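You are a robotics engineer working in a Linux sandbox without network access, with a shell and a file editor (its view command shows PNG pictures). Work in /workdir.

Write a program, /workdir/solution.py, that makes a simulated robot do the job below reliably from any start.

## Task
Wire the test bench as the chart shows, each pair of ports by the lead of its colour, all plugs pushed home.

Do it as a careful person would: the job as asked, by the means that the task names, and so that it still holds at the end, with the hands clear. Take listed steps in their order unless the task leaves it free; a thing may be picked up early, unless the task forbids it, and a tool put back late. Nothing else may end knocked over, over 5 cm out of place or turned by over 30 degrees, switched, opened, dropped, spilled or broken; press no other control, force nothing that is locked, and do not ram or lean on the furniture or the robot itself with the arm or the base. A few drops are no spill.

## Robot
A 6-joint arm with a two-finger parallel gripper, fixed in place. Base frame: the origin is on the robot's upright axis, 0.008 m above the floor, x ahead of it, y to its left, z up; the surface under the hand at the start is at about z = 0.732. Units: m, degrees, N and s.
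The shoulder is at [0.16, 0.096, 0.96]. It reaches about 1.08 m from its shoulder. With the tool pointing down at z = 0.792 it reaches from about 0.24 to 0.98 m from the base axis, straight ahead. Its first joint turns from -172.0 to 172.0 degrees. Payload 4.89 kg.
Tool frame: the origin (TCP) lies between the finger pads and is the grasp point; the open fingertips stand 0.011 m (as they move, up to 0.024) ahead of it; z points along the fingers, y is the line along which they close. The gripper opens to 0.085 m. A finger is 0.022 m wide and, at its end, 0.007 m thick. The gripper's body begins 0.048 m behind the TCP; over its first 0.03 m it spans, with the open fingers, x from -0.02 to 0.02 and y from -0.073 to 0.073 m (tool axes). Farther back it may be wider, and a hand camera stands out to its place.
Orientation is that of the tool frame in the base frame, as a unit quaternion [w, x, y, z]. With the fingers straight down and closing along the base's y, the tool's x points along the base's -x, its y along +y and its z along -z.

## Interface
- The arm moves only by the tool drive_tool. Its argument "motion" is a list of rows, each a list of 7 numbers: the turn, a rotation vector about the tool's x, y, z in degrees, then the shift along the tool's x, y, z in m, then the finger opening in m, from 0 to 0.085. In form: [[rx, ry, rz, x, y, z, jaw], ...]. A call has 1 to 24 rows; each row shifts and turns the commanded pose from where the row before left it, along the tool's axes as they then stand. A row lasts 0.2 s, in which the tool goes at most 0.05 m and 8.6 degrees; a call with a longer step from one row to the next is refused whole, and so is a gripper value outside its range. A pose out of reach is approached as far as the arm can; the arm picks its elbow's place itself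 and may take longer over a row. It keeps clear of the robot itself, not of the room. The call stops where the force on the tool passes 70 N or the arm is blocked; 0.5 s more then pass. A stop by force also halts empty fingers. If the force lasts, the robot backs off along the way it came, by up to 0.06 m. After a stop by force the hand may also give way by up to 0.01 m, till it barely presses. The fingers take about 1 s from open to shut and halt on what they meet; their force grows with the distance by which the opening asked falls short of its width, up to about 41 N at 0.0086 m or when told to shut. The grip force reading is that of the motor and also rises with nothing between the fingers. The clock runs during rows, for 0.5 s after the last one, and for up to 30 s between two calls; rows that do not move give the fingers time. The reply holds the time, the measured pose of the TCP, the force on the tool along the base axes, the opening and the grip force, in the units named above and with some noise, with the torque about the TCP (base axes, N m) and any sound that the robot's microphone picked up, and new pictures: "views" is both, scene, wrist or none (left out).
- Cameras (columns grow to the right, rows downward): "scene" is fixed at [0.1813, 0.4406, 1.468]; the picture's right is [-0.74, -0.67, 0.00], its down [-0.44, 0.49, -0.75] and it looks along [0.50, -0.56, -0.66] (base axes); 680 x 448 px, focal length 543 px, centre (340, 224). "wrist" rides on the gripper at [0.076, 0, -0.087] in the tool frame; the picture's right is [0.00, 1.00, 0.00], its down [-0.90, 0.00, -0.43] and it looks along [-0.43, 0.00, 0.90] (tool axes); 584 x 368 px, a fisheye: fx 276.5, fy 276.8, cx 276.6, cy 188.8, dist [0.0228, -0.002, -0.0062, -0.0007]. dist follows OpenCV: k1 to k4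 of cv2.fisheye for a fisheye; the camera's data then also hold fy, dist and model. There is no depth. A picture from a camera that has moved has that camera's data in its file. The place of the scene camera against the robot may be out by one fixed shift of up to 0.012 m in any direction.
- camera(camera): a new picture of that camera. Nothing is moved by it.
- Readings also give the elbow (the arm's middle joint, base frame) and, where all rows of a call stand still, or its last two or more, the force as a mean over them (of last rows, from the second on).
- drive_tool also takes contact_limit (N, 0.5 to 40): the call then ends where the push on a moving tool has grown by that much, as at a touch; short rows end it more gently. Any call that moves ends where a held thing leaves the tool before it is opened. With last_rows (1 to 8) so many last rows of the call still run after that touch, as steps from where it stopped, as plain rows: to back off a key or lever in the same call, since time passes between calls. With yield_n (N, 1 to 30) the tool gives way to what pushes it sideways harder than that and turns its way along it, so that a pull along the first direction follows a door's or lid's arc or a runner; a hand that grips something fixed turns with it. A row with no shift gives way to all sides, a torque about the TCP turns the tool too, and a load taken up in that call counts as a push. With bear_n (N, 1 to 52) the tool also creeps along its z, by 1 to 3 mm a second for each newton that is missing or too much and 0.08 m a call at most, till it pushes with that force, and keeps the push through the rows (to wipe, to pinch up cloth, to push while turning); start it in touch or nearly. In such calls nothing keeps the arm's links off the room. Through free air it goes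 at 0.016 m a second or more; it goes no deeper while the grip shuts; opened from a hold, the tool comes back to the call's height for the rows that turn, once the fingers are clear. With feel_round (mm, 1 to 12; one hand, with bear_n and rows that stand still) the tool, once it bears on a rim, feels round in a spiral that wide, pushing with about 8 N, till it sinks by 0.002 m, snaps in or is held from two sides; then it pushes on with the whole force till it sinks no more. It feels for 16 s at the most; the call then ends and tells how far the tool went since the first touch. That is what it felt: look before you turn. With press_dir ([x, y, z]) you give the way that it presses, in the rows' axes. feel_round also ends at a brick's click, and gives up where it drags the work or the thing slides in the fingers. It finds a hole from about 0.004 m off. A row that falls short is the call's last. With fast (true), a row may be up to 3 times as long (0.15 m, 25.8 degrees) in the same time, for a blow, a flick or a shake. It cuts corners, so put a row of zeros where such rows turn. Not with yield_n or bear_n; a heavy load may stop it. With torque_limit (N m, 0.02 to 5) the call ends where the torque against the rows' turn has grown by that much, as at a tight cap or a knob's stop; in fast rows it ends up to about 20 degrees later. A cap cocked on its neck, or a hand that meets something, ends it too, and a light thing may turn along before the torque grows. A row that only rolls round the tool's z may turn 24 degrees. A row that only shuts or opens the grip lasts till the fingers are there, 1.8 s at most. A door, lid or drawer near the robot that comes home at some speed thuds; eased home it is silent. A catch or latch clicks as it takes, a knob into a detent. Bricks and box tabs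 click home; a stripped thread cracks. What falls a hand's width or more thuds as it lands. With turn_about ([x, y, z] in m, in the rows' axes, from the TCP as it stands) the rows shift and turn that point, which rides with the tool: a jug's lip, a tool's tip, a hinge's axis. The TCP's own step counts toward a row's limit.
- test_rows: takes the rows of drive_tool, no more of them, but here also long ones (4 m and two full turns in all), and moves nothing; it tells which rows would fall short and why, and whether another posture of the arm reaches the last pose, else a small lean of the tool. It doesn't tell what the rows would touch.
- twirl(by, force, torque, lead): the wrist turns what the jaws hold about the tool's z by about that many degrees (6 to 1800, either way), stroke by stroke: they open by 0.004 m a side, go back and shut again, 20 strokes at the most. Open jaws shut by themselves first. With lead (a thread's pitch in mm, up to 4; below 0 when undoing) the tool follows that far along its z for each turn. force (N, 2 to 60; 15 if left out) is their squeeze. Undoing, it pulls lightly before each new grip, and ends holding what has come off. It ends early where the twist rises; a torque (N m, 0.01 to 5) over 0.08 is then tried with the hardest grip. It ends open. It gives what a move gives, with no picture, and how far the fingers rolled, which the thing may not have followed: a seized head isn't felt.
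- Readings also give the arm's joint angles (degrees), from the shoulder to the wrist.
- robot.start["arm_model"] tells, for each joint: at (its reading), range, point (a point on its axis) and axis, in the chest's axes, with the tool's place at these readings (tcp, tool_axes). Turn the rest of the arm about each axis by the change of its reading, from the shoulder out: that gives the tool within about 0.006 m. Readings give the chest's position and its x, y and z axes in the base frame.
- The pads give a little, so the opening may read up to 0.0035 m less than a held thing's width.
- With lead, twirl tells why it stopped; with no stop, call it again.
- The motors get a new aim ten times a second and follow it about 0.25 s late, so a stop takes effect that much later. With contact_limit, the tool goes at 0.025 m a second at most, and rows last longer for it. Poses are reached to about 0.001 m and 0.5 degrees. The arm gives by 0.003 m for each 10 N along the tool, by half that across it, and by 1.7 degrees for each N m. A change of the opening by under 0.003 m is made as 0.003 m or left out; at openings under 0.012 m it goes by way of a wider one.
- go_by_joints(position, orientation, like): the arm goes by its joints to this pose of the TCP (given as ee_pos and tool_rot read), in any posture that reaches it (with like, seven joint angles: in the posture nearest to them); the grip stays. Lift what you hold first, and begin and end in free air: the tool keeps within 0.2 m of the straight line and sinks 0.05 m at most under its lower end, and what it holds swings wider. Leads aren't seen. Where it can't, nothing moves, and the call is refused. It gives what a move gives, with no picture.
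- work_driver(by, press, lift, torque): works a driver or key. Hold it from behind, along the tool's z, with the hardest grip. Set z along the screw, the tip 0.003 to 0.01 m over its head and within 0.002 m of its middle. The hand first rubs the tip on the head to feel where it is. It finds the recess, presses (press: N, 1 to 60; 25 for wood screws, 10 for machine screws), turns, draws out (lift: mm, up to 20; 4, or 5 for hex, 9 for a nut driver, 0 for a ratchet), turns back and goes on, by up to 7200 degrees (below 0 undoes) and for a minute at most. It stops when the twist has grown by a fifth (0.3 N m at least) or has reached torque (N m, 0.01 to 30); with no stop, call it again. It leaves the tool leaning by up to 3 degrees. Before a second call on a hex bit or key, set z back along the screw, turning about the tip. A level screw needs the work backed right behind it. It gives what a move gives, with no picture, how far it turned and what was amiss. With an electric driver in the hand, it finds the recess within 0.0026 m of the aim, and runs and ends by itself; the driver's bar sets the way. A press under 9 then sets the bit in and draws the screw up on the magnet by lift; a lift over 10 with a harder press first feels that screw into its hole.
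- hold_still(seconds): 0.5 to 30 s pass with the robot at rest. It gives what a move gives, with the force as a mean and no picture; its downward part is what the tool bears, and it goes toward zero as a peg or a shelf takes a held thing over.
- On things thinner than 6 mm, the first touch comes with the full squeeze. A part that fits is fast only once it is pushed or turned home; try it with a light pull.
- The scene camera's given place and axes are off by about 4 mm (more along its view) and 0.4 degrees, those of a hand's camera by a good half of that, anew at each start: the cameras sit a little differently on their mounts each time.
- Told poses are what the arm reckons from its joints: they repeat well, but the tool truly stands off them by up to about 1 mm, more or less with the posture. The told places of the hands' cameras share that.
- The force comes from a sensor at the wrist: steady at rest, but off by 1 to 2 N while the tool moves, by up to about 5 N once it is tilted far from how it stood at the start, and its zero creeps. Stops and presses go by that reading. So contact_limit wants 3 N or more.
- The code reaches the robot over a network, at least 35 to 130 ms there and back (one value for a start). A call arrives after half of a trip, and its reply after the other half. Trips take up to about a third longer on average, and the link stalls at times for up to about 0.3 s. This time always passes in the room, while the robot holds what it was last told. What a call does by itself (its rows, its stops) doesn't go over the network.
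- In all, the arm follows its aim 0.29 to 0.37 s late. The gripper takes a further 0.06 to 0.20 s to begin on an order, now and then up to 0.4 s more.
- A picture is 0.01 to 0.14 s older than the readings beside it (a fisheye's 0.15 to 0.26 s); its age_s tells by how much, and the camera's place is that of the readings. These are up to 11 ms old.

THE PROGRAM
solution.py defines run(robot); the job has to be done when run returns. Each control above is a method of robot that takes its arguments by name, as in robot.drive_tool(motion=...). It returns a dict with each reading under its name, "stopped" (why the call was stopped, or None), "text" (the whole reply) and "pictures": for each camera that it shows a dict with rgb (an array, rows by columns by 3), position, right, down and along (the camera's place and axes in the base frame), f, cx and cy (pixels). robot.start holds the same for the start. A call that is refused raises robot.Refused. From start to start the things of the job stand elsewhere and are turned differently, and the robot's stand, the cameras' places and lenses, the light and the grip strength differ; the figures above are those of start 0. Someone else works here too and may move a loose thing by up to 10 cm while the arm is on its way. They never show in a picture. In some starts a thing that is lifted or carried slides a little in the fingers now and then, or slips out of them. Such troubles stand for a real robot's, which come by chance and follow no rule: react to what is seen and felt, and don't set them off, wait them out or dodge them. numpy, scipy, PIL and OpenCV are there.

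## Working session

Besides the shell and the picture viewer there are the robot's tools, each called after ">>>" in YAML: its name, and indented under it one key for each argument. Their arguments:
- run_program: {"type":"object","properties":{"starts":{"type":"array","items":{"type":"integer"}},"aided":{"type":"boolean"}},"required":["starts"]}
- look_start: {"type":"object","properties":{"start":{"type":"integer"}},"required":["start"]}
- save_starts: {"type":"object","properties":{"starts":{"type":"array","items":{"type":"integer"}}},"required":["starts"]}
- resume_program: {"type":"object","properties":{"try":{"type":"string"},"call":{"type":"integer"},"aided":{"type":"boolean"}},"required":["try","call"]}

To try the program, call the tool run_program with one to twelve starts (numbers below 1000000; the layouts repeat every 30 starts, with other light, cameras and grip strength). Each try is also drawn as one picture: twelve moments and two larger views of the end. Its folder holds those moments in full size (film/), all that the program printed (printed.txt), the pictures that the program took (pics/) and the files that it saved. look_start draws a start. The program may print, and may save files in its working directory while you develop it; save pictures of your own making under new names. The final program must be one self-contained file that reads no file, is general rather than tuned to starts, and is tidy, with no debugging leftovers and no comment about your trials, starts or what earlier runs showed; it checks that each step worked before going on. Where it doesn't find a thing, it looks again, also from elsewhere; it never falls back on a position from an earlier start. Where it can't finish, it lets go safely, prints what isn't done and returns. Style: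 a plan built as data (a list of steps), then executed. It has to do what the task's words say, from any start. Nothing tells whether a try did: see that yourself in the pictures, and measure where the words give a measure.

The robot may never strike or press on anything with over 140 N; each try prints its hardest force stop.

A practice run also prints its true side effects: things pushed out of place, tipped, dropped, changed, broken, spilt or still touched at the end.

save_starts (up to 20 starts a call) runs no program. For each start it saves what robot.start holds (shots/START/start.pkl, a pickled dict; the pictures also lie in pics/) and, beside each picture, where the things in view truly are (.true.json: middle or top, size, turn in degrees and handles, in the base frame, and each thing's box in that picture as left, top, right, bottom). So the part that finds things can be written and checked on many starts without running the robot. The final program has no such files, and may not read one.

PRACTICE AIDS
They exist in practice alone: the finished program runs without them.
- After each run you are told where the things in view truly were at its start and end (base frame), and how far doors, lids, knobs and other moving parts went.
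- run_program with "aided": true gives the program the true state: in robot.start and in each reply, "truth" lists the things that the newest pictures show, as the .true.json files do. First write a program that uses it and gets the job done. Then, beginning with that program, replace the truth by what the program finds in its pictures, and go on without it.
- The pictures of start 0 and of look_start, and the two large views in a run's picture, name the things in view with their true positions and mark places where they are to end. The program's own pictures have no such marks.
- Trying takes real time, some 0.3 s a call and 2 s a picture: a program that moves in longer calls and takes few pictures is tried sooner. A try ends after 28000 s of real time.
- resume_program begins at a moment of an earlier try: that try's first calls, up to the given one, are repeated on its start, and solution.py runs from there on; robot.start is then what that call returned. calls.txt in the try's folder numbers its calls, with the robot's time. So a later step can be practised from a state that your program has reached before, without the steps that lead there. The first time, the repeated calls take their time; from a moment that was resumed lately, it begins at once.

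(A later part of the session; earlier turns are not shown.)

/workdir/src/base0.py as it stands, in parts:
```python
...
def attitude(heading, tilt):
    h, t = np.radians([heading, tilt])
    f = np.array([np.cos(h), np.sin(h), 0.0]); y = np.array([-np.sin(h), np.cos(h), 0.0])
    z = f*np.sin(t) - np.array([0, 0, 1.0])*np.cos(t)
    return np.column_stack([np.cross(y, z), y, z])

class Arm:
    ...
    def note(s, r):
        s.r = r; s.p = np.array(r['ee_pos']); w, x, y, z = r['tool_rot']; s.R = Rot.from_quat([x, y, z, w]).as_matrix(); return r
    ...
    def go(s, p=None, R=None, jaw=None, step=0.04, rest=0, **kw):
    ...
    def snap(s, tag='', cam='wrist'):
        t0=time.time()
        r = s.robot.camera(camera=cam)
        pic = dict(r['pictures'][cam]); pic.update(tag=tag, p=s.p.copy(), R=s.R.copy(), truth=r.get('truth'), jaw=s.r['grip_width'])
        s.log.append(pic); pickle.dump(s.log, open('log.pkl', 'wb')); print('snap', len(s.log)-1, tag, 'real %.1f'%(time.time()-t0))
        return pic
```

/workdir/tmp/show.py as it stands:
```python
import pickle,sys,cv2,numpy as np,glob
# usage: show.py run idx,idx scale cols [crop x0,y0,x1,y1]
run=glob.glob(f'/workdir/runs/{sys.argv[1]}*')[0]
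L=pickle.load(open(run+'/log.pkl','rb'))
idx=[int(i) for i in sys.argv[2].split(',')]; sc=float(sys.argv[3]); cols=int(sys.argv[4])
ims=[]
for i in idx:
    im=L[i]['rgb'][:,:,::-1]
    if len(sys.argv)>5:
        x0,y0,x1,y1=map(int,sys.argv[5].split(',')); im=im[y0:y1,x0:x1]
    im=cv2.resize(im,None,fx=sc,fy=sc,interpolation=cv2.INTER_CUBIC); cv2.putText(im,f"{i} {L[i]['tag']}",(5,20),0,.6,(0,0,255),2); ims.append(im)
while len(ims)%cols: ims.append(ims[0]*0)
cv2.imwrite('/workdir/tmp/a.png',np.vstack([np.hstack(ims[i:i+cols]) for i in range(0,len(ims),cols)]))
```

View /workdir/tmp/a.png

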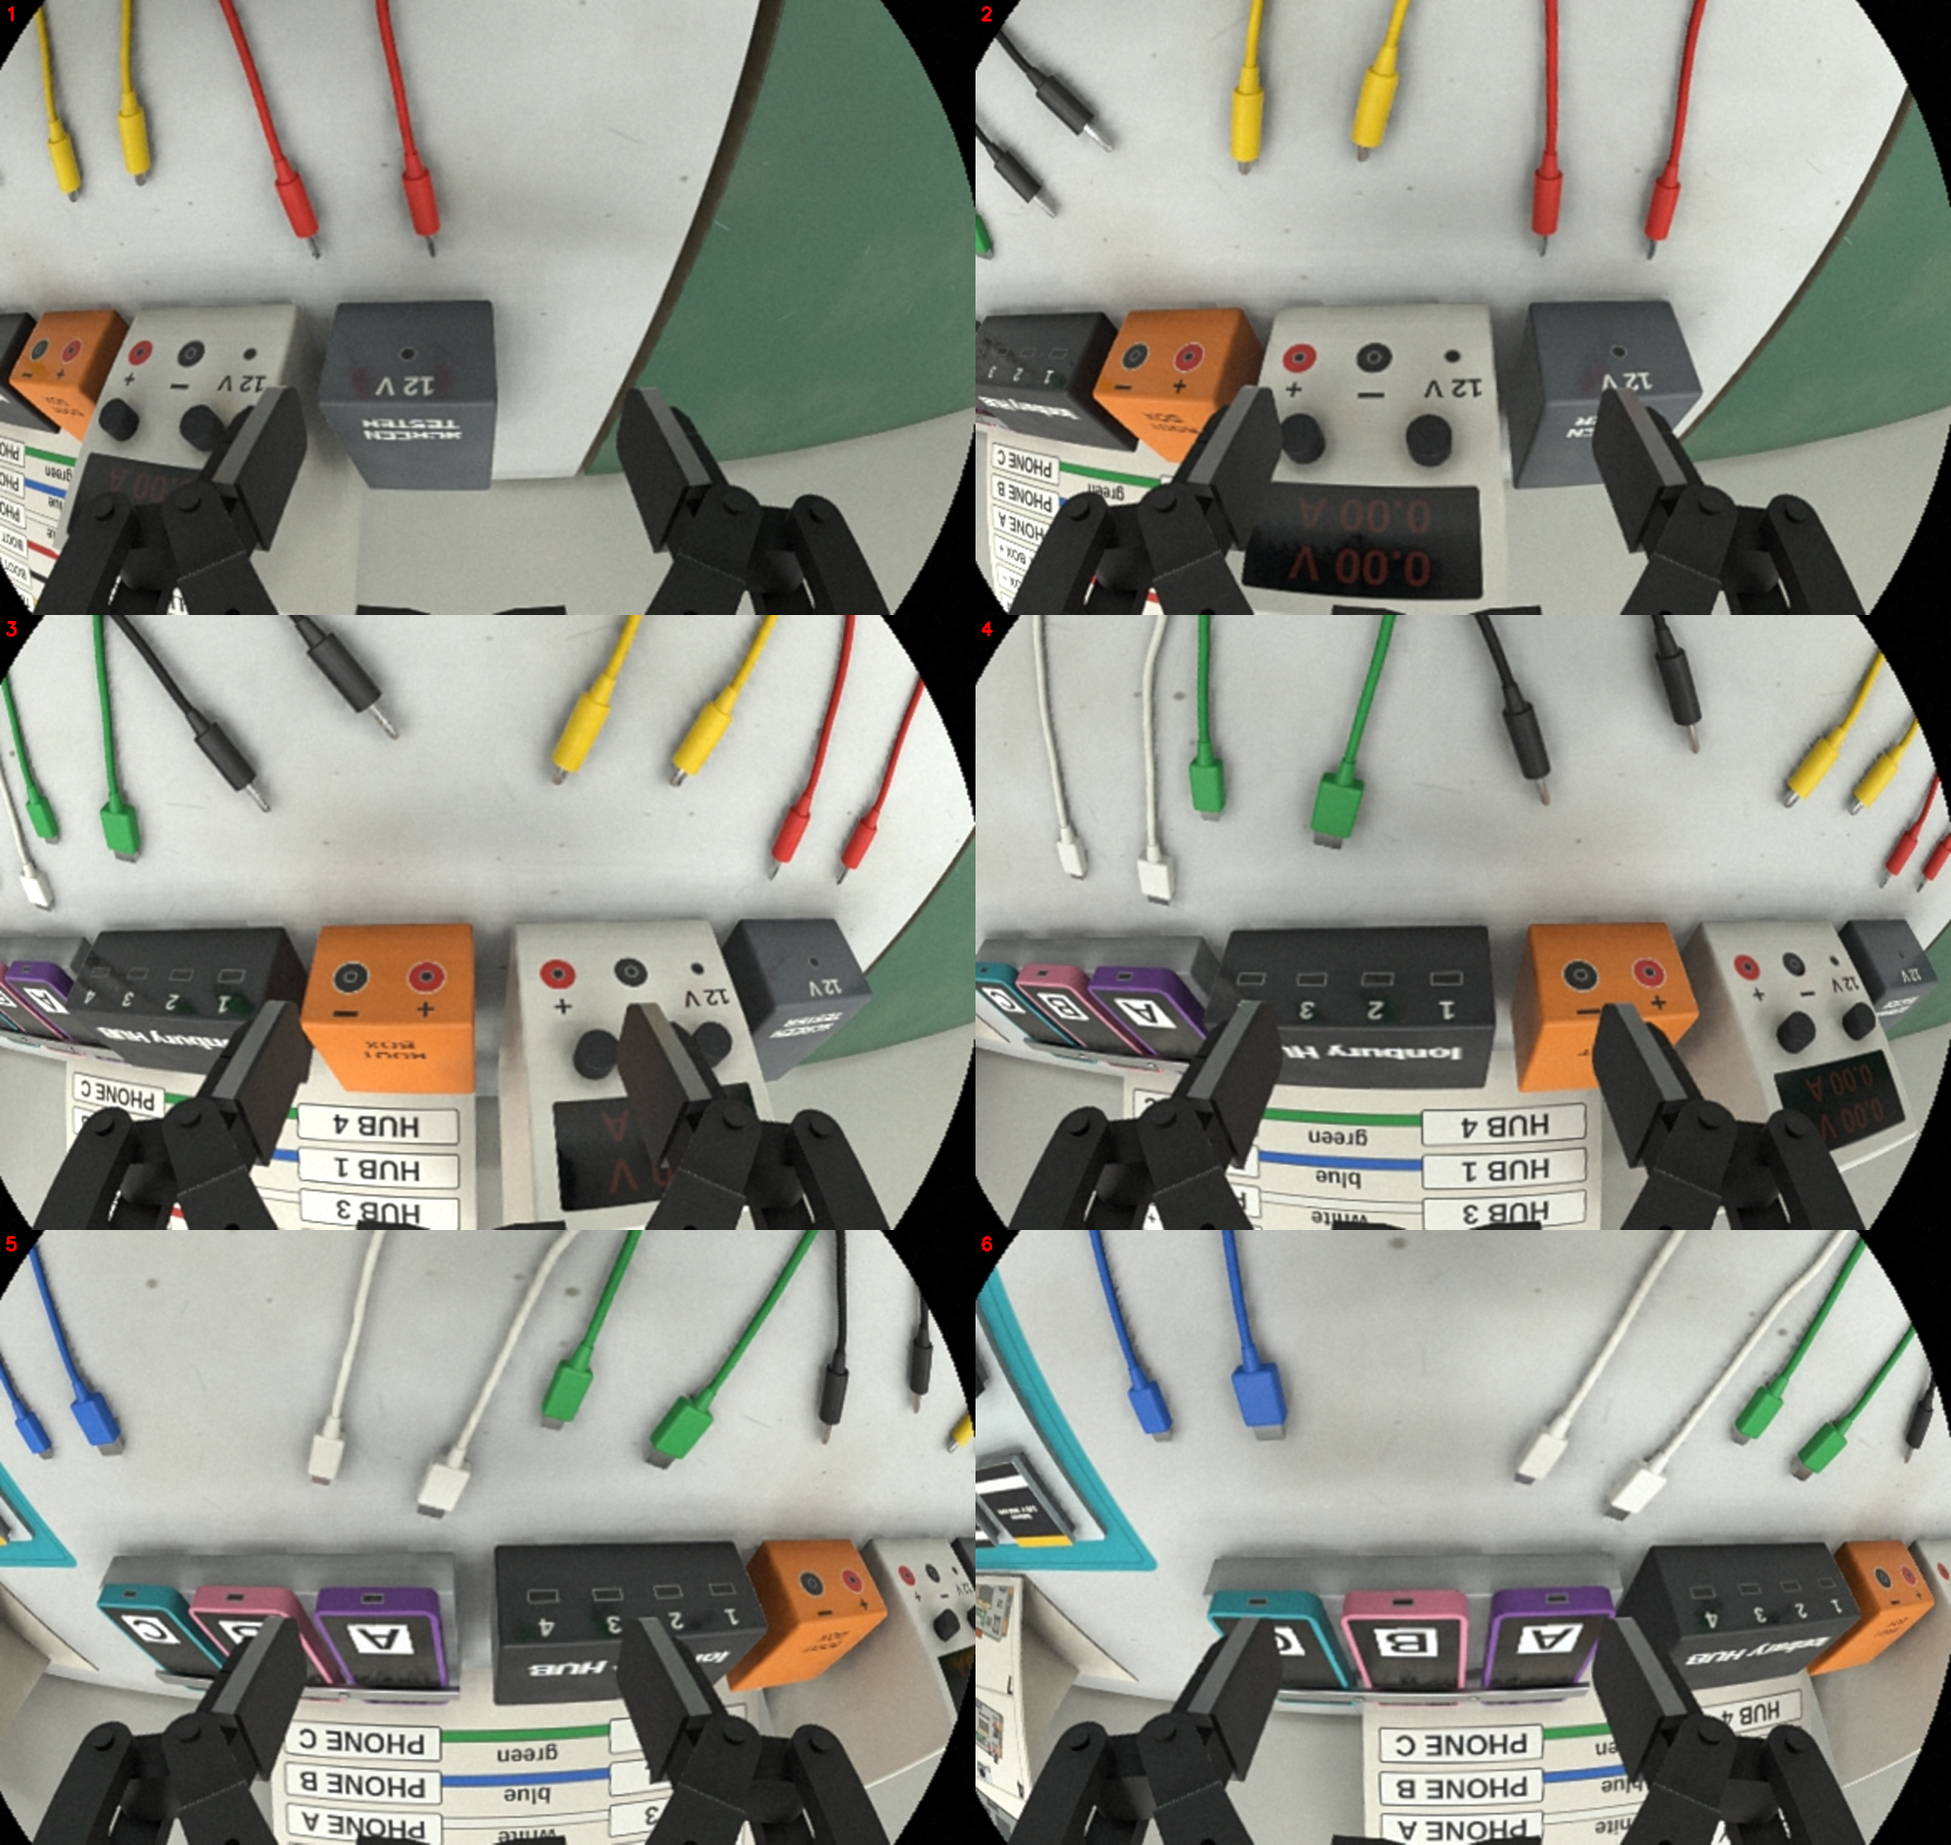

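```bash
cd /workdir; python3 tmp/show.py 004 8,9,11,12 1.3 2; cp tmp/a.png tmp/b.png; python3 tmp/show.py 004 7,10 2 2 250,0,680,330
cat > src/cam0.py <<'E'
import numpy as np, cv2
class View:
    def __init__(s, pic):
        s.rgb=pic['rgb']; s.c=np.array(pic['position'],float); s.R=np.column_stack([pic['right'],pic['down'],pic['along']]).astype(float)
        s.f=np.array([pic['f'],pic.get('fy',pic['f'])]); s.o=np.array([pic['cx'],pic['cy']]); s.k=np.array(pic['dist']) if pic.get('model')=='fisheye' else None
    def project(s,P):
        q=(np.asarray(P,float)-s.c)@s.R
        if s.k is None: return q[...,:2]/np.maximum(q[...,2:],1e-6)*s.f+s.o
        r=np.maximum(np.hypot(q[...,0],q[...,1]),1e-9); t=np.arctan2(r,q[...,2]); t2=t*t
        d=t*(1+t2*(s.k[0]+t2*(s.k[1]+t2*(s.k[2]+t2*s.k[3]))))
        return q[...,:2]*(d/r)[...,None]*s.f+s.o
    def ray(s,px):
        m=(np.asarray(px,float)-s.o)/s.f
        d=np.maximum(np.linalg.norm(m,axis=-1,keepdims=True),1e-9)
        if s.k is None: t=np.arctan(d)
        else:
            t=d
            for _ in range(8):
                t2=t*t; t=d/(1+t2*(s.k[0]+t2*(s.k[1]+t2*(s.k[2]+t2*s.k[3]))))
        return np.concatenate([m/d*np.sin(t),np.cos(t)],-1)@s.R.T
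    def sample(s,P,interp=cv2.INTER_CUBIC):
        px=s.project(P).astype(np.float32)
        return cv2.remap(s.rgb,px[...,0],px[...,1],interp)
def tri(obs):
    A=0;b=0
    for v,px in obs:
        d=v.ray(px); M=np.eye(3)-np.outer(d,d); A=A+M; b=b+M@v.c
    P=np.linalg.solve(A,b); return P,[np.round(v.project(P)-px,1) for v,px in obs]
E
cat > tmp/t.py <<'E'
import sys; sys.path.insert(0,'/workdir/src')
from cam0 import *; import pickle
L=pickle.load(open('runs/004_start0/log.pkl','rb')); V=[View(p) for p in L]
def o(i,x,y): return V[i],np.array([(x-992*((i-1)%2))/1.698-.5,(y-625.3*((i-1)//2))/1.698-.5])
for n,ob in dict(T=[o(1,414,359),o(2,1645,357),o(3,827,978)],S12=[o(1,254,359),o(2,1477,362),o(3,709,985)],Sm=[o(1,193,359),o(2,1396,363),o(3,641,988)],Sp=[o(1,143,358),o(2,1321,363),o(3,567,990)],
  Bp=[o(2,1209,363),o(3,433,993),o(4,1676,988)],Bm=[o(2,1154,362),o(3,356,993),o(4,1607,991)],H1=[o(3,235,992),o(4,1470,995),o(5,734,1616)],H3=[o(4,1334,996),o(5,617,1620),o(6,1779,1615)],H4=[o(4,1272,995),o(5,552,1622),o(6,1731,1618)],
  A=[o(4,1151,993),o(5,377,1625),o(6,1583,1626)],B=[o(4,1062,989),o(5,239,1624),o(6,1426,1630)],C=[o(5,136,1620),o(6,1278,1629)],k1=[o(1,117,428),o(2,1324,451),o(3,606,1077)],k2=[o(1,201,437),o(2,1454,453),o(4,1893,1041)]).items():
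    P,e=tri(ob); print(n,np.round(P,4),e)
E
python3 tmp/t.py
```

```text
T [0.7651 0.2457 0.7676] [array([0., 0.]), array([-0.1,  0.2]), array([ 0. , -0.2])]
S12 [0.7667 0.167  0.768 ] [array([0.1, 0.3]), array([-0.2,  0.1]), array([ 0.1, -0.4])]
Sm [0.7675 0.1307 0.7682] [array([0.1, 0.1]), array([-0.1,  0.3]), array([ 0. , -0.4])]
Sp [0.769  0.095  0.7676] [array([-0., -0.]), array([0. , 0.3]), array([-0. , -0.3])]
Bp [0.7706 0.0338 0.7675] [array([-0. , -0.2]), array([ 0. , -0.6]), array([-0. ,  0.7])]
Bm [ 0.771  -0.0022  0.7678] [array([-0. , -0.2]), array([ 0.1, -0.3]), array([-0.1,  0.5])]
H1 [ 0.7726 -0.0663  0.768 ] [array([ 0. , -0.1]), array([-0.1,  0.4]), array([ 0. , -0.2])]
H3 [ 0.7741 -0.1302  0.7674] [array([-0.1, -0.3]), array([0.1, 0. ]), array([-0.1,  0.2])]
H4 [ 0.7746 -0.1621  0.7675] [array([ 0.1, -0. ]), array([-0.3, -0.1]), array([0.2, 0.1])]
A [ 0.7806 -0.2427  0.7653] [array([-1. ,  0.1]), array([2.2, 0. ]), array([-1.3, -0.1])]
B [ 0.7795 -0.3171  0.7672] [array([-0.2,  0.5]), array([ 0.4, -0.1]), array([-0.3, -0.5])]
C [ 0.7857 -0.3935  0.7642] [array([-0. ,  0.3]), array([ 0. , -0.4])]
k1 [0.7616 0.1049 0.8143] [array([0.7, 1. ]), array([-1.5, -0.4]), array([ 0.7, -0.8])]
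k2 [0.7597 0.1567 0.8143] [array([0.8, 0.6]), array([-1.2, -0.7]), array([0.4, 0. ])]
```

View /workdir/tmp/b.png

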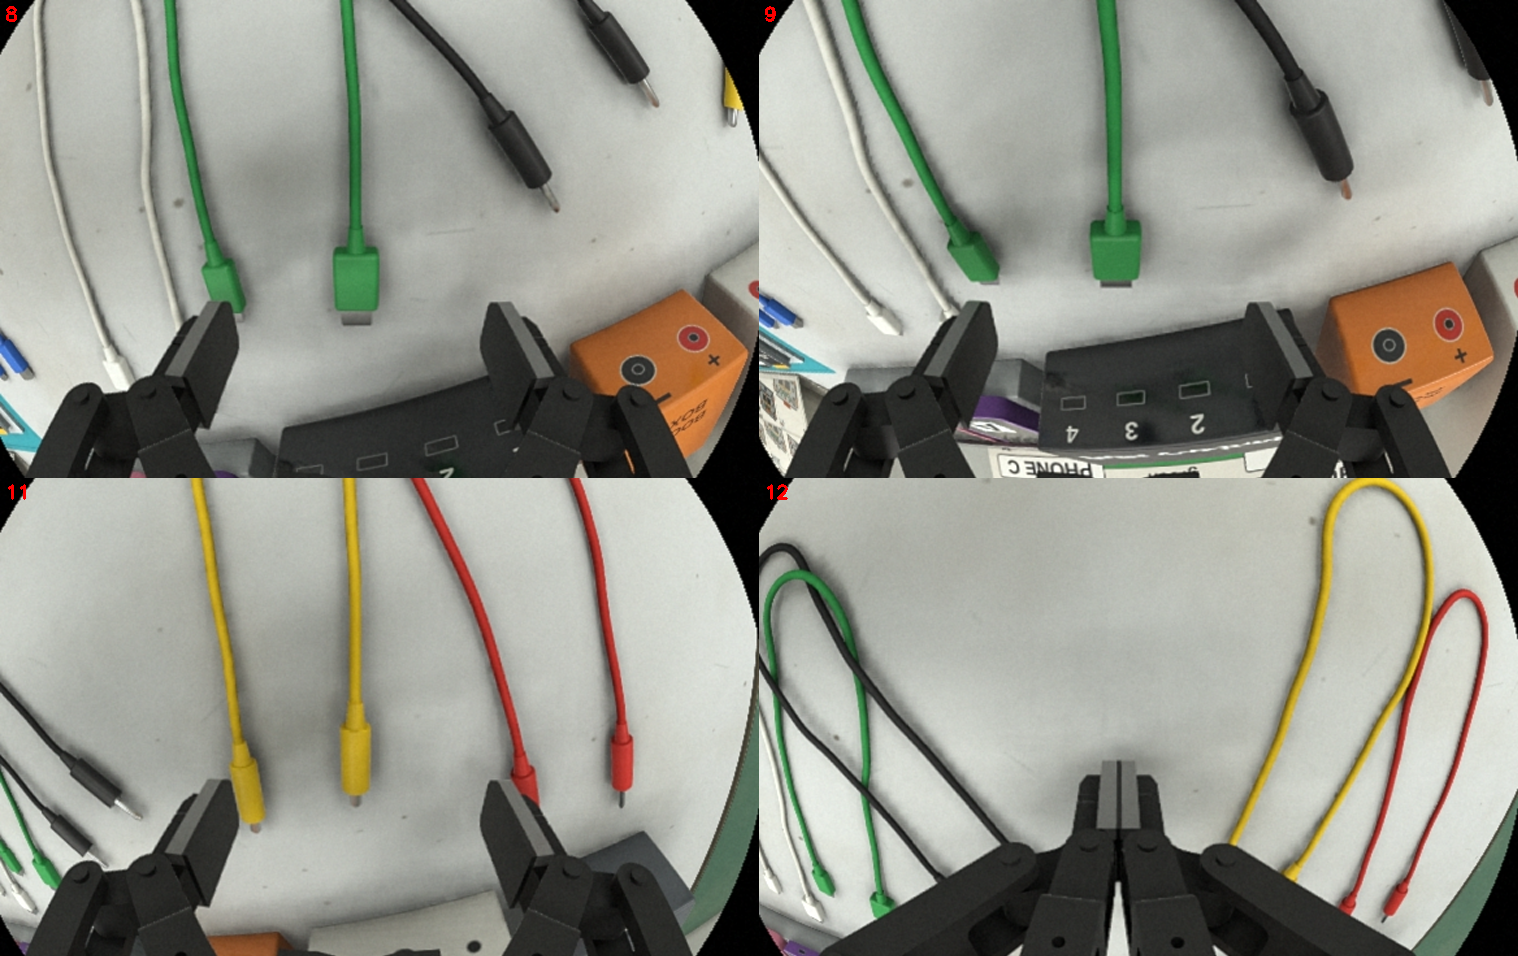

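View /workdir/tmp/a.png

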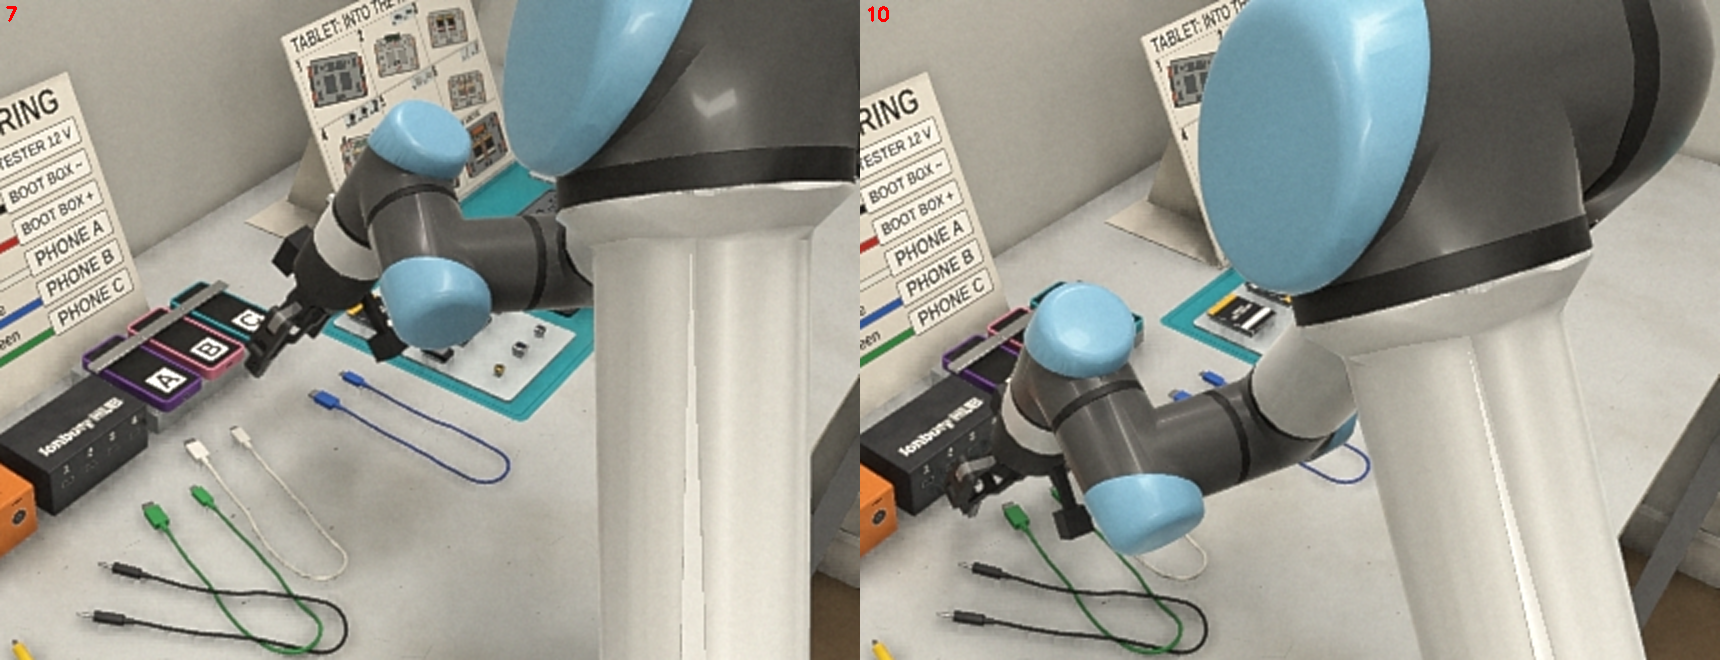

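```bash
cd /workdir; cat > tmp/t.py <<'E'
import sys; sys.path.insert(0,'/workdir/src')
from cam0 import *; import pickle
L=pickle.load(open('runs/004_start0/log.pkl','rb')); V=[View(p) for p in L]
ims=[]
for i,c,h,z in [(4,(0.706,-0.11),-20,.7375),(4,(0.691,-0.162),-14,.737),(3,(0.652,0.017),31,.7375),(2,(0.67,0.138),-17,.7375),(8,(0.706,-0.11),-20,.741),(11,(0.67,0.138),-17,.7375)]:
    f=np.array([np.cos(np.radians(h)),np.sin(np.radians(h)),0]); l=np.array([-f[1],f[0],0])
    u,v=np.meshgrid(np.arange(-400,300)*1e-4,-np.arange(-140,140)*1e-4)
    im=V[i].sample(np.array([*c,z])+u[...,None]*f+v[...,None]*l)[:,:,::-1].copy()
    for k in range(0,700,50): cv2.line(im,(k,0),(k,14 if k%100==0 else 7),(0,0,255) if k==400 else (0,0,0),1)
    d=V[i].c-np.array([*c,z]); print(np.round([d@f,d@l,d[2]],3))
    ims.append(im)
top=np.vstack([np.hstack(ims[i:i+2]) for i in (0,2,4)])
h=np.radians(1.4); f=np.array([np.cos(h),np.sin(h),0]); l=np.array([-f[1],f[0],0]); O=np.array([.7677,.1307,.7679])
vs=np.arange(0.17,-0.58,-0.75/1400); zs=np.arange(0.12,-0.045,-0.75/1400)
v,z=np.meshgrid(vs,zs); P=O+v[...,None]*l+z[...,None]*np.array([0,0,1.])
k=np.argmin([abs(P[...,1]-V[i].c[1]) for i in range(1,7)],0)
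out=sum(V[i+1].sample(P)*(k==i)[...,None] for i in range(6)).astype(np.uint8)[:,:1400,::-1]
cv2.imwrite('tmp/a.png',np.vstack([top,out]))
E
python3 tmp/t.py
```

```text
[-0.119 -0.     0.149]
[-0.117  0.067  0.15 ]
[-0.033  0.06   0.149]
[-0.08  -0.     0.149]
[-0.077  0.001  0.116]
[-0.077  0.001  0.119]
```

View /workdir/tmp/a.png

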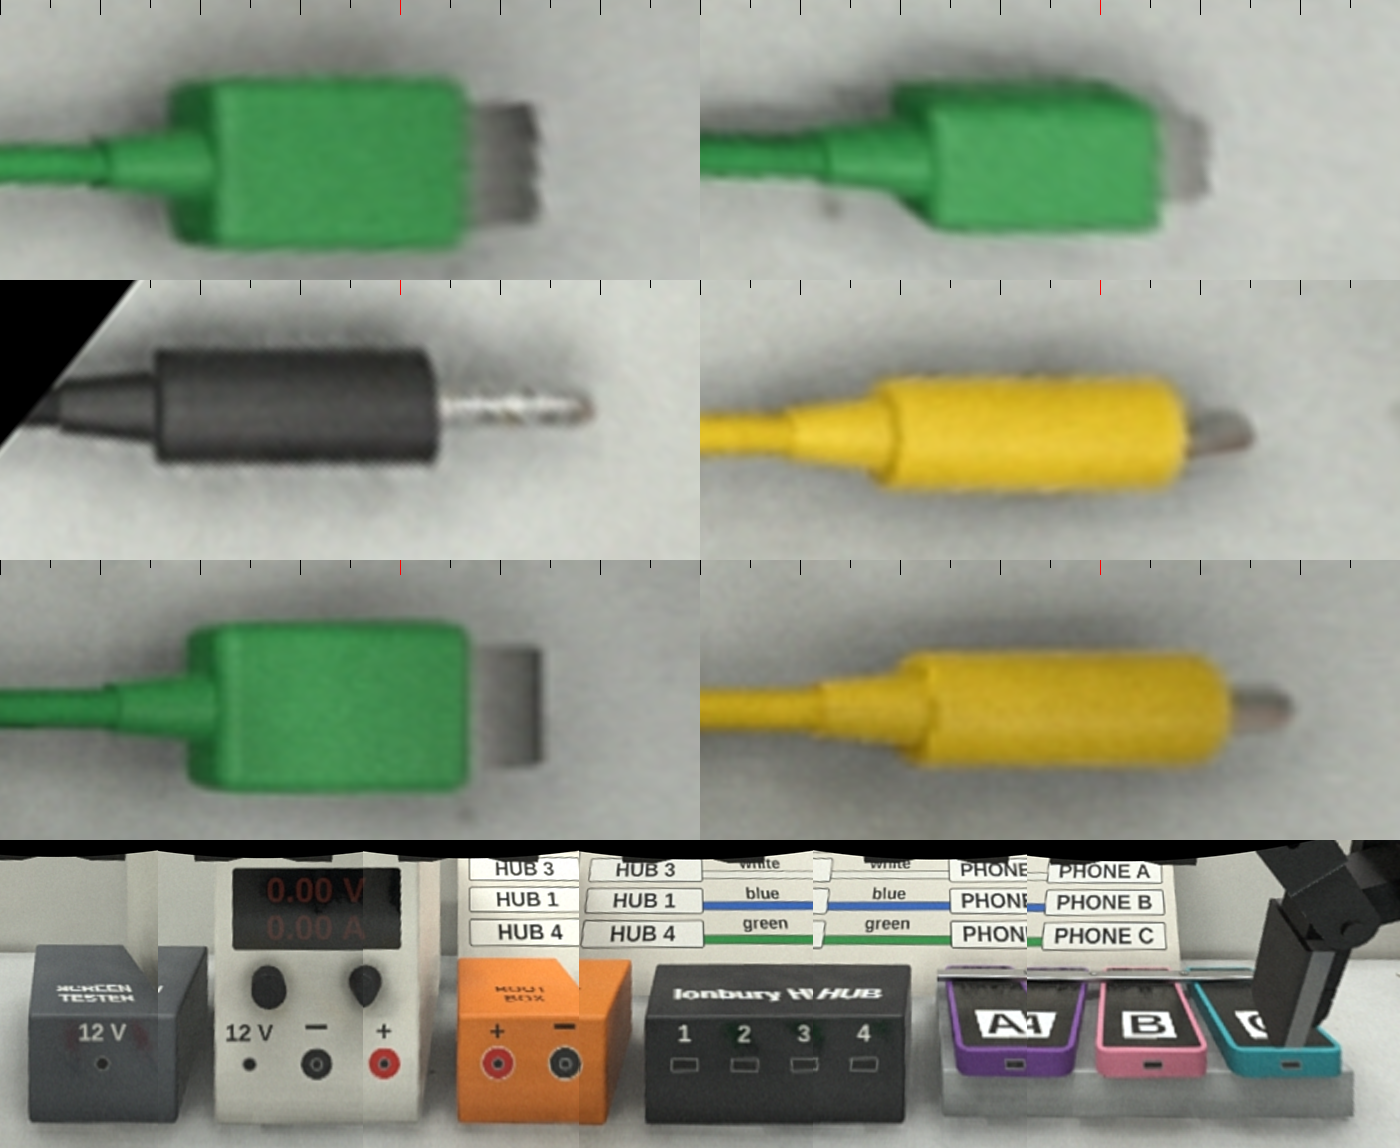

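```bash
cd /workdir; cat > src/exp1.py <<'E'
H=1.4; F=np.array([np.cos(np.radians(H)),np.sin(np.radians(H)),0]); Lf=np.array([-F[1],F[0],0]); UP=np.array([0,0,1.])
O=np.array([.7715,.1307,.763]); TABLE=0.7318
PV=dict(T=.115,S12=.036,Sm=0,Sp=-.036,Bp=-.097,Bm=-.133,H1=-.197,H2=-.229,H3=-.261,H4=-.293,A=-.373,B=-.448,C=-.523)
K=dict(A=(.017,.009,.024,.010),C=(.013,.008,.022,.008),ban=(.011,.011,.027,.016),bar=(.011,.011,.027,.009))
def pick(a,col,kind,near,tilt):
    w,h,bl,tl=K[kind]
    a.go([near[0]-0.03,near[1],0.87],attitude(0,0),jaw=0.05)
    T=[t for t in a.snap('look')['truth'] if t['name']==col+' plug' and abs(t['size'][2]-bl-tl)<.0015 and t['centre'][2]<.75]
    t=min(T,key=lambda t:np.hypot(t['centre'][0]-near[0],t['centre'][1]-near[1])); print(t)
    hd=(t['yaw']+90+90)%180-90; f=np.array([np.cos(np.radians(hd)),np.sin(np.radians(hd)),0])
    tip=np.array([*t['centre'][:2],TABLE+h/2])+f*(bl+tl)/2
    R=attitude(hd,tilt); s,c=np.sin(np.radians(tilt)),np.cos(np.radians(tilt))
    p=tip-f*(tl+0.003+.0244*s+.011*c); p[2]=TABLE+0.001+.0244*c+.011*s
    a.go(p+UP*.03,R,jaw=w+.012,rest=2); a.snap('above')
    a.go(p,step=.01); a.snap('at')
    a.go(jaw=0,rest=2); a.snap('grip')
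    off=a.R.T@(tip-a.p); off[1]=0
    a.go(p+UP*.05,step=.02); a.snap('lift')
    return off
def put(a,port,kind,off,tilt,dv=0,dz=0,feel=False):
    w,h,bl,tl=K[kind]
    R=attitude(H,tilt); p=O+Lf*(PV[port]+dv)+UP*dz-R@off
    a.go(p-F*.03+UP*.02,R,step=.03); a.go(p-F*.004,R,step=.01,rest=1); a.snap('pre')
    def rep():
        tip=a.p+a.R@off-O-Lf*PV[port]; print('   TIP',np.round(np.array([tip@F,tip@Lf,tip[2]])*1000,1),a.r['force'],a.r['torque'],{k:v for k,v in a.r.items() if 'ound' in k or 'heard' in k}, a.r['text'].split('chest axes')[1].split('\n')[1:])
    if feel:
        a.go(p+F*.003,step=.002,contact_limit=4); rep()
        a.note(a.robot.drive_tool(motion=[[0]*7]*3,bear_n=30,feel_round=4,press_dir=list(map(float,R.T@F)))); rep(); print(a.r['text'])
        a.cp,a.cR=a.p.copy(),a.R.copy()
    else:
        for d in np.arange(-.002,tl+.012,.001):
            a.go(p+F*d); rep()
            if np.linalg.norm(a.r['force'])>40: break
    a.snap('in')
    a.go(jaw=w+.008,rest=2); rep(); a.snap('open')
    a.go(a.cp-R[:,2]*.04,step=.01); a.snap('off')
E
cat src/base0.py src/exp1.py > solution.py; cat >> solution.py <<'E'
def run(robot):
    a = Arm(robot)
    put(a,'H4','A',pick(a,'green','A',(.706,-.11),15),15)
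    put(a,'C','C',pick(a,'green','C',(.69,-.16),15),15)
    put(a,'S12','bar',pick(a,'yellow','bar',(.67,.09),22),22)
    put(a,'Sp','ban',pick(a,'red','ban',(.71,.26),22),22)
E
```

```text
(no output)
```

>>> run_program:
  starts: [0]
  aided: true

```text
start 0: the program ran to its end; ended at 168 s after 171 calls; force stops 0; side effects: none; picture: runs/005_start0/film.png
truly, at the start (base frame, m): red test lead middle [0.587, 0.217, 0.734]; red plug middle [0.714, 0.256, 0.737], turned -83.0 degrees; red plug middle [0.713, 0.204, 0.737], turned -85.0 degrees; yellow test lead middle [0.551, 0.143, 0.734]; yellow plug middle [0.67, 0.138, 0.737], turned -107.0 degrees; yellow plug middle [0.672, 0.091, 0.737], turned -107.0 degrees; black test lead middle [0.556, -0.071, 0.737]; black plug middle [0.652, 0.017, 0.737], turned -59.0 degrees; black plug middle [0.68, -0.035, 0.737], turned -68.0 degrees; green test lead middle [0.58, -0.1, 0.735]; green plug middle [0.706, -0.11, 0.736], turned -110.0 degrees; green plug middle [0.691, -0.162, 0.736], turned -104.0 degrees; white test lead middle [0.614, -0.191, 0.734]; white plug middle [0.739, -0.21, 0.736], turned -111.0 degrees; white plug middle [0.72, -0.258, 0.736], turned -111.0 degrees; blue test lead middle [0.568, -0.393, 0.734]
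truly, at the end (base frame, m): red test lead middle [0.606, 0.139, 0.736]; red plug middle [0.743, 0.106, 0.738], turned 86.0 degrees; red plug middle [0.72, 0.193, 0.737], turned 95.0 degrees; yellow test lead middle [0.635, 0.154, 0.74]; yellow plug middle [0.746, 0.151, 0.737], turned -107.0 degrees; yellow plug middle [0.763, 0.167, 0.765], turned -88.0 degrees; black test lead middle [0.604, -0.109, 0.739]; black plug middle [0.663, 0.019, 0.737], turned -30.0 degrees; black plug middle [0.693, -0.032, 0.737], turned -32.0 degrees; green test lead middle [0.639, -0.151, 0.742]; green plug middle [0.772, -0.162, 0.765], turned -89.0 degrees; green plug middle [0.741, -0.191, 0.736], turned -94.0 degrees; white test lead middle [0.614, -0.193, 0.734]; white plug middle [0.739, -0.212, 0.736], turned -110.0 degrees; blue test lead middle [0.568, -0.393, 0.734]
0.0942 0.7847] err [-7.5  0.5 -4.3] [-0.27  1.49  0.29] F [-26.7, -0.7, -3.1] w 0.0107 40.7 None t 153.5 real 1.1
   TIP [ 9.   0.7 -5.2] [-26.7, -0.7, -3.1] [0.0, 0.39, -0.03] {} []
go [0.753  0.0942 0.7847] err [-7.6  0.7 -4.7] [-0.16  1.49  0.27] F [-26.7, -2.4, -2.8] w 0.0107 41.3 None t 154.5 real 1.0
   TIP [ 9.9  0.8 -5.6] [-26.7, -2.4, -2.8] [-0.01, 0.4, -0.06] {} []
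go [0.7539 0.0943 0.7847] err [-7.3  0.7 -5.2] [-0.27  1.49  0.29] F [-26.3, -1.0, -3.0] w 0.0107 40.9 None t 155.5 real 1.1
   TIP [11.1  1.  -6.1] [-26.3, -1.0, -3.0] [0.01, 0.42, -0.01] {} []
go [0.7549 0.0943 0.7847] err [-8.2  0.7 -5.3] [-0.27  1.49  0.29] F [-26.2, -0.8, -2.7] w 0.0107 40.6 None t 156.5 real 0.7
   TIP [11.2  0.9 -6.2] [-26.2, -0.8, -2.7] [0.0, 0.41, -0.02] {} []
go [0.7559 0.0943 0.7847] err [-8.   0.6 -5.3] [-0.27  1.6   0.29] F [-26.5, -0.8, -4.0] w 0.0107 41.1 None t 157.4 real 1.0
   TIP [12.3  0.8 -6.3] [-26.5, -0.8, -4.0] [-0.01, 0.4, -0.01] {} []
go [0.7569 0.0943 0.7847] err [-7.8  0.6 -5.6] [-0.27  1.6   0.29] F [-26.2, -0.9, -4.3] w 0.0107 40.3 None t 158.4 real 1.1
   TIP [13.5  0.8 -6.6] [-26.2, -0.9, -4.3] [0.02, 0.41, 0.01] {} []
go [0.7579 0.0944 0.7847] err [-8.   0.6 -6. ] [-0.27  1.6   0.29] F [-26.1, -1.2, -4.6] w 0.0107 40.8 None t 159.4 real 1.2
   TIP [14.3  0.9 -7. ] [-26.1, -1.2, -4.6] [0.05, 0.38, 0.01] {} []
go [0.7589 0.0944 0.7847] err [-7.7  0.6 -5.9] [-0.28  1.71  0.29] F [-26.1, -1.1, -6.1] w 0.0107 40.3 None t 160.4 real 1.1
   TIP [15.6  0.8 -7. ] [-26.1, -1.1, -6.1] [0.04, 0.43, -0.01] {} []
go [0.7599 0.0944 0.7847] err [-7.5  0.4 -5.8] [-0.3   1.49  0.18] F [-25.2, -1.3, -6.4] w 0.0107 40.0 None t 161.4 real 0.9
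   TIP [16.9  0.7 -6.7] [-25.2, -1.3, -6.4] [0.03, 0.34, 0.0] {} []
go [0.7609 0.0944 0.7847] err [-7.1  0.6 -3.6] [-0.28  0.57  0.17] F [-32.3, -3.0, -6.1] w 0.0107 41.0 None t 162.4 real 1.9
   TIP [18.7  0.8 -3.9] [-32.3, -3.0, -6.1] [0.2, -0.94, 0.04] {} []
go [0.7619 0.0945 0.7847] err [-8.   0.6 -2.9] [-0.17  0.21  0.15] F [-23.7, -1.4, 1.2] w 0.0107 41.1 None t 163.3 real 1.8
   TIP [18.9  0.9 -3. ] [-23.7, -1.4, 1.2] [0.02, 0.05, -0.01] {} []
snap 33 in real 0.9
go [0.7619 0.0945 0.7847] err [-8.   0.8 -2.6] [-0.17  0.21  0.15] F [-0.7, -0.2, 0.1] w 0.0195 0.0 None t 166.1 real 3.3
   TIP [18.9  1.1 -2.7] [-0.7, -0.2, 0.1] [0.03, -0.09, 0.0] {} []
snap 34 open real 0.7
go [0.747  0.0941 0.8217] err [-2.5  0.9 -8.2] [ 0.01  0.68 -0.12] F [-7.6, 0.3, -10.8] w 0.0195 0.2 None t 167.8 real 0.8
snap 35 off real 0.7
```

```bash
cd /workdir; grep -E "TIP|snap.*(pre|open)" runs/005_start0/printed.txt | sed 's/{} \[\]//; s/ \+/ /g' | awk 'BEGIN{n=0} /pre/{n++} n==1||n==3||(NR%3==0)' | cut -c1-110; grep -B1 -E "snap.*(off|grip| at )" runs/005_start0/printed.txt | grep go | cut -c1-150;  python3 tmp/show.py 005 3,5,6,12,14,15,21,23,24,30,32,33 2.2 6 205,160,345,330
```

```text
snap 5 pre real 0.6
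 TIP [-1.6 0.4 0.6] [-0.8, 0.0, -0.4] [0.01, -0.11, 0.01] 
 TIP [-0.1 -0. 0.6] [-0.9, 0.1, -0.4] [-0.03, -0.12, 0.0] 
 TIP [-0.2 -0. 0.5] [-0.8, 0.0, -0.1] [-0.01, -0.1, -0.01] 
 TIP [1.1 0. 0.3] [-1.1, -0.1, -0.3] [0.0, -0.14, 0.0] 
 TIP [1.8 0.2 0.7] [-4.2, 0.4, 0.8] [0.05, -0.1, 0.04] 
 TIP [2.1 0.2 1. ] [-5.2, -0.1, 0.8] [0.04, -0.09, 0.03] 
 TIP [2. 0. 1.1] [-8.4, -1.1, 2.9] [0.03, -0.06, 0.02] 
 TIP [2. 0. 1.] [-12.0, -1.0, 3.8] [0.02, 0.02, 0.05] 
 TIP [2.1 0. 1. ] [-14.0, 0.4, 4.4] [0.05, 0.04, 0.1] 
 TIP [2.2 0. 0.5] [-16.2, -0.7, 4.5] [0.03, 0.08, 0.08] 
 TIP [ 2.3 -0.1 0.6] [-20.6, -0.4, 5.4] [0.04, 0.13, 0.12] 
 TIP [6.7 0.3 1.8] [-12.4, 1.0, 5.4] [0.04, -0.06, 0.03] 
 TIP [8.2 0.2 2. ] [-10.8, 1.4, 5.3] [0.06, -0.06, 0.04] 
 TIP [9.7 0.1 2.1] [-10.7, 0.0, 5.2] [0.04, -0.04, 0.02] {'heard': 'snap'} ['heard: snap']
 TIP [10.1 0.1 1.9] [-10.7, 0.4, 4.8] [0.04, -0.09, 0.02] 
 TIP [10.4 0.1 1.9] [-13.0, 0.2, 5.7] [0.03, 0.01, 0.05] 
 TIP [10.5 0. 1.9] [-15.3, 1.7, 6.2] [0.04, 0.07, 0.09] 
 TIP [10.5 0.1 1.9] [-17.6, 0.6, 6.6] [0.02, 0.11, 0.08] 
 TIP [10.5 0.1 1.8] [-21.5, 0.8, 7.5] [0.03, 0.17, 0.07] 
 TIP [10.5 0.1 1.8] [-26.0, 1.5, 10.1] [0.02, 0.24, 0.05] 
 TIP [10.5 -0. 1.8] [-26.0, 1.1, 10.5] [0.06, 0.27, 0.06] 
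 TIP [10.5 0.1 1.8] [-30.8, 1.9, 11.1] [0.03, 0.33, 0.05] 
 TIP [11.4 0.3 1.6] [-32.8, 2.1, 10.2] [0.06, 0.45, 0.11] 
 TIP [12.1 0.4 1.4] [-33.6, 2.5, 10.7] [0.03, 0.46, 0.11] 
 TIP [12.1 0.3 1.5] [-1.2, -0.2, 0.1] [0.03, -0.16, 0.0] 
snap 7 open real 0.7
 TIP [-1.2 0.4 0.3] [-0.9, 0.2, 0.1] [-0.03, -0.13, -0.01] 
 TIP [2.7 0.1 0.3] [-1.1, 0.1, 0.3] [-0.03, -0.13, -0.01] 
 TIP [ 5.7 -0.3 0.4] [-0.6, 0.0, -0.1] [-0.01, -0.08, -0.01] 
 TIP [7.5 0.4 0.2] [-0.8, 0.1, -0.1] [-0.03, -0.1, 0.0] 
 TIP [11.8 0. 0.5] [-1.4, 0.0, 1.6] [-0.02, -0.12, -0.01] 
 TIP [14. 0.2 1. ] [-3.9, -0.7, 2.8] [-0.04, -0.09, -0.01] 
 TIP [16. 0. 1.7] [-5.9, -0.9, 4.6] [-0.01, -0.09, -0.02] 
 TIP [17.3 0.2 2.5] [-1.8, 0.8, 1.3] [0.0, -0.14, -0.01] 
snap 23 pre real 0.6
 TIP [-1.1 -0.2 0.2] [-1.3, -0.4, -0.3] [0.04, -0.18, 0.0] 
 TIP [ 0.2 -0.3 0.3] [-1.5, -0.3, -0.4] [0.03, -0.22, 0.0] 
 TIP [ 0.6 0.4 -0.1] [-1.7, -0.4, -0.2] [0.01, -0.18, -0.01] 
 TIP [ 0.7 0.4 -0.1] [-5.8, -0.6, 0.5] [0.02, -0.11, 0.0] 
 TIP [ 0.7 0.4 -0.1] [-8.1, 0.8, 0.7] [0.04, -0.08, 0.02] 
 TIP [ 0.7 0.4 -0.1] [-11.0, -0.5, 1.3] [0.01, -0.03, 0.0] 
 TIP [ 0.7 0.4 -0.1] [-14.9, -0.9, 2.0] [0.02, 0.07, 0.0] 
 TIP [2.9 0.4 1.2] [-7.7, -2.4, 1.1] [-0.03, 0.0, -0.07] 
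 TIP [ 5.6 -0. 1.2] [-9.2, -0.6, 2.3] [0.0, -0.03, -0.02] 
 TIP [ 5.7 -0.1 1.1] [-9.0, -0.6, 2.4] [-0.01, 0.0, -0.02] 
 TIP [6.4 0.2 1.2] [-10.9, -1.6, 2.7] [0.0, 0.01, -0.04] 
 TIP [6.5 0.3 1. ] [-12.5, -2.0, 2.7] [-0.02, 0.0, -0.05] 
 TIP [6.6 0.3 0.9] [-14.7, -0.8, 3.4] [0.0, 0.06, -0.03] 
 TIP [6.6 0.2 0.8] [-17.0, -2.1, 3.7] [-0.04, 0.12, -0.07] 
 TIP [8. 0.1 0.7] [-17.7, -1.9, 3.8] [-0.06, 0.16, -0.07] 
 TIP [8.5 0.2 0.8] [-17.4, -0.9, 3.9] [0.01, 0.17, -0.02] 
 TIP [10.6 0.2 0.7] [-16.6, -2.1, 3.5] [0.01, 0.14, -0.03] {'heard': 'snap'} ['heard: snap']
 TIP [10.7 0.1 0.7] [-17.9, -2.5, 3.5] [-0.03, 0.19, -0.03] 
 TIP [10.7 0.1 0.7] [-22.4, -2.8, 4.3] [0.0, 0.25, -0.05] 
 TIP [10.7 0.1 0.7] [-23.9, -1.3, 4.7] [0.01, 0.29, -0.02] 
 TIP [10.9 0.2 0.5] [-26.1, -2.6, 7.0] [-0.05, 0.35, -0.06] 
 TIP [11.5 0.3 0.3] [-26.1, -2.5, 5.3] [0.03, 0.33, 0.02] 
 TIP [11.5 0.3 0.3] [-30.0, -3.2, 6.0] [0.01, 0.41, 0.01] 
 TIP [11.5 0.3 0.3] [-1.2, -0.3, 0.1] [0.05, -0.16, 0.01] 
snap 25 open real 0.7
 TIP [-0. 0.1 -0.6] [-1.3, -0.3, 0.1] [0.04, -0.14, 0.01] 
 TIP [ 1.5 0.6 -0.8] [-6.3, -0.7, 0.4] [0.03, -0.02, 0.01] 
 TIP [ 1.5 0.7 -0.9] [-15.6, -0.9, 1.4] [0.06, 0.1, 0.02] 
 TIP [ 1.9 0.7 -2.9] [-22.0, -0.7, -0.2] [0.05, 0.28, 0.02] 
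 TIP [ 2.8 0.7 -4.2] [-25.7, -1.0, -2.1] [0.01, 0.38, 0.0] 
 TIP [ 5.1 0.6 -4.5] [-26.3, -1.0, -2.5] [0.02, 0.45, -0.01] 
 TIP [ 9. 0.7 -5.2] [-26.7, -0.7, -3.1] [0.0, 0.39, -0.03] 
 TIP [11.2 0.9 -6.2] [-26.2, -0.8, -2.7] [0.0, 0.41, -0.02] 
 TIP [14.3 0.9 -7. ] [-26.1, -1.2, -4.6] [0.05, 0.38, 0.01] 
 TIP [18.7 0.8 -3.9] [-32.3, -3.0, -6.1] [0.2, -0.94, 0.04] 
snap 34 open real 0.7
go [ 0.6938 -0.1056  0.7592] err [0.4 0.2 0.5] [-0.21  0.1  -0.23] F [-0.5, 0.3, -0.1] w 0.0292 0.1 None t 6.5 real 0.7
go [ 0.6938 -0.1056  0.7592] err [0.4 0.3 0.5] [-0.13  0.1   0.35] F [-0.3, 0.3, -0.3] w 0.0168 41.4 None t 8.6 real 1.6
go [ 0.7596 -0.1627  0.825 ] err [ 1.   0.7 -0.5] [-0.03  0.05  0.13] F [-0.5, 0.6, -0.4] w 0.0248 0.1 None t 41.7 real 0.8
go [ 0.7271 -0.1875  0.7592] err [ 1.7 -0.9  6.9] [ 0.66 -0.07 -0.01] F [-3.5, -2.2, 14.5] w 0.0248 0.8 None t 46.8 real 3.9
go [ 0.7271 -0.1875  0.7592] err [ 1.3 -0.2  5.7] [ 0.09 -0.18  0.07] F [-3.7, -0.7, 13.8] w 0.0 30.6 None t 48.9 real 3.3
go [ 0.7664 -0.3926  0.8308] err [ 0.2  0.4 -1. ] [0.08 0.18 0.12] F [-0.6, 0.1, -0.6] w 0.0208 0.0 None t 80.0 real 0.7
go [0.6592 0.0949 0.7595] err [ 1.1  0.1 -0. ] [-0.1  -0.    0.24] F [-0.7, 0.5, 0.2] w 0.0229 0.0 None t 87.3 real 0.7
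go [0.6592 0.0949 0.7595] err [ 1.1  0.1 -0. ] [-0.1  -0.    0.24] F [-0.6, 0.3, -0.2] w 0.0107 41.0 None t 89.2 real 1.4
go [0.7453 0.1661 0.8223] err [-2.7 -0.4 -8.4] [-0.16  1.13  0.27] F [-8.9, -1.1, -13.2] w 0.0195 0.3 None t 121.0 real 0.7
go [0.6973 0.2539 0.7595] err [ 0.9  0.2 -0.4] [0.11 0.06 0.2 ] F [-0.8, -0.4, 0.2] w 0.0235 0.0 None t 126.3 real 0.7
go [0.6973 0.2539 0.7595] err [ 0.9  0.2 -0.5] [0.11 0.06 0.2 ] F [-1.0, -0.6, 0.0] w 0.0107 40.7 None t 128.4 real 1.5
go [0.747  0.0941 0.8217] err [-2.5  0.9 -8.2] [ 0.01  0.68 -0.12] F [-7.6, 0.3, -10.8] w 0.0195 0.2 None t 167.8 real 0.8
```

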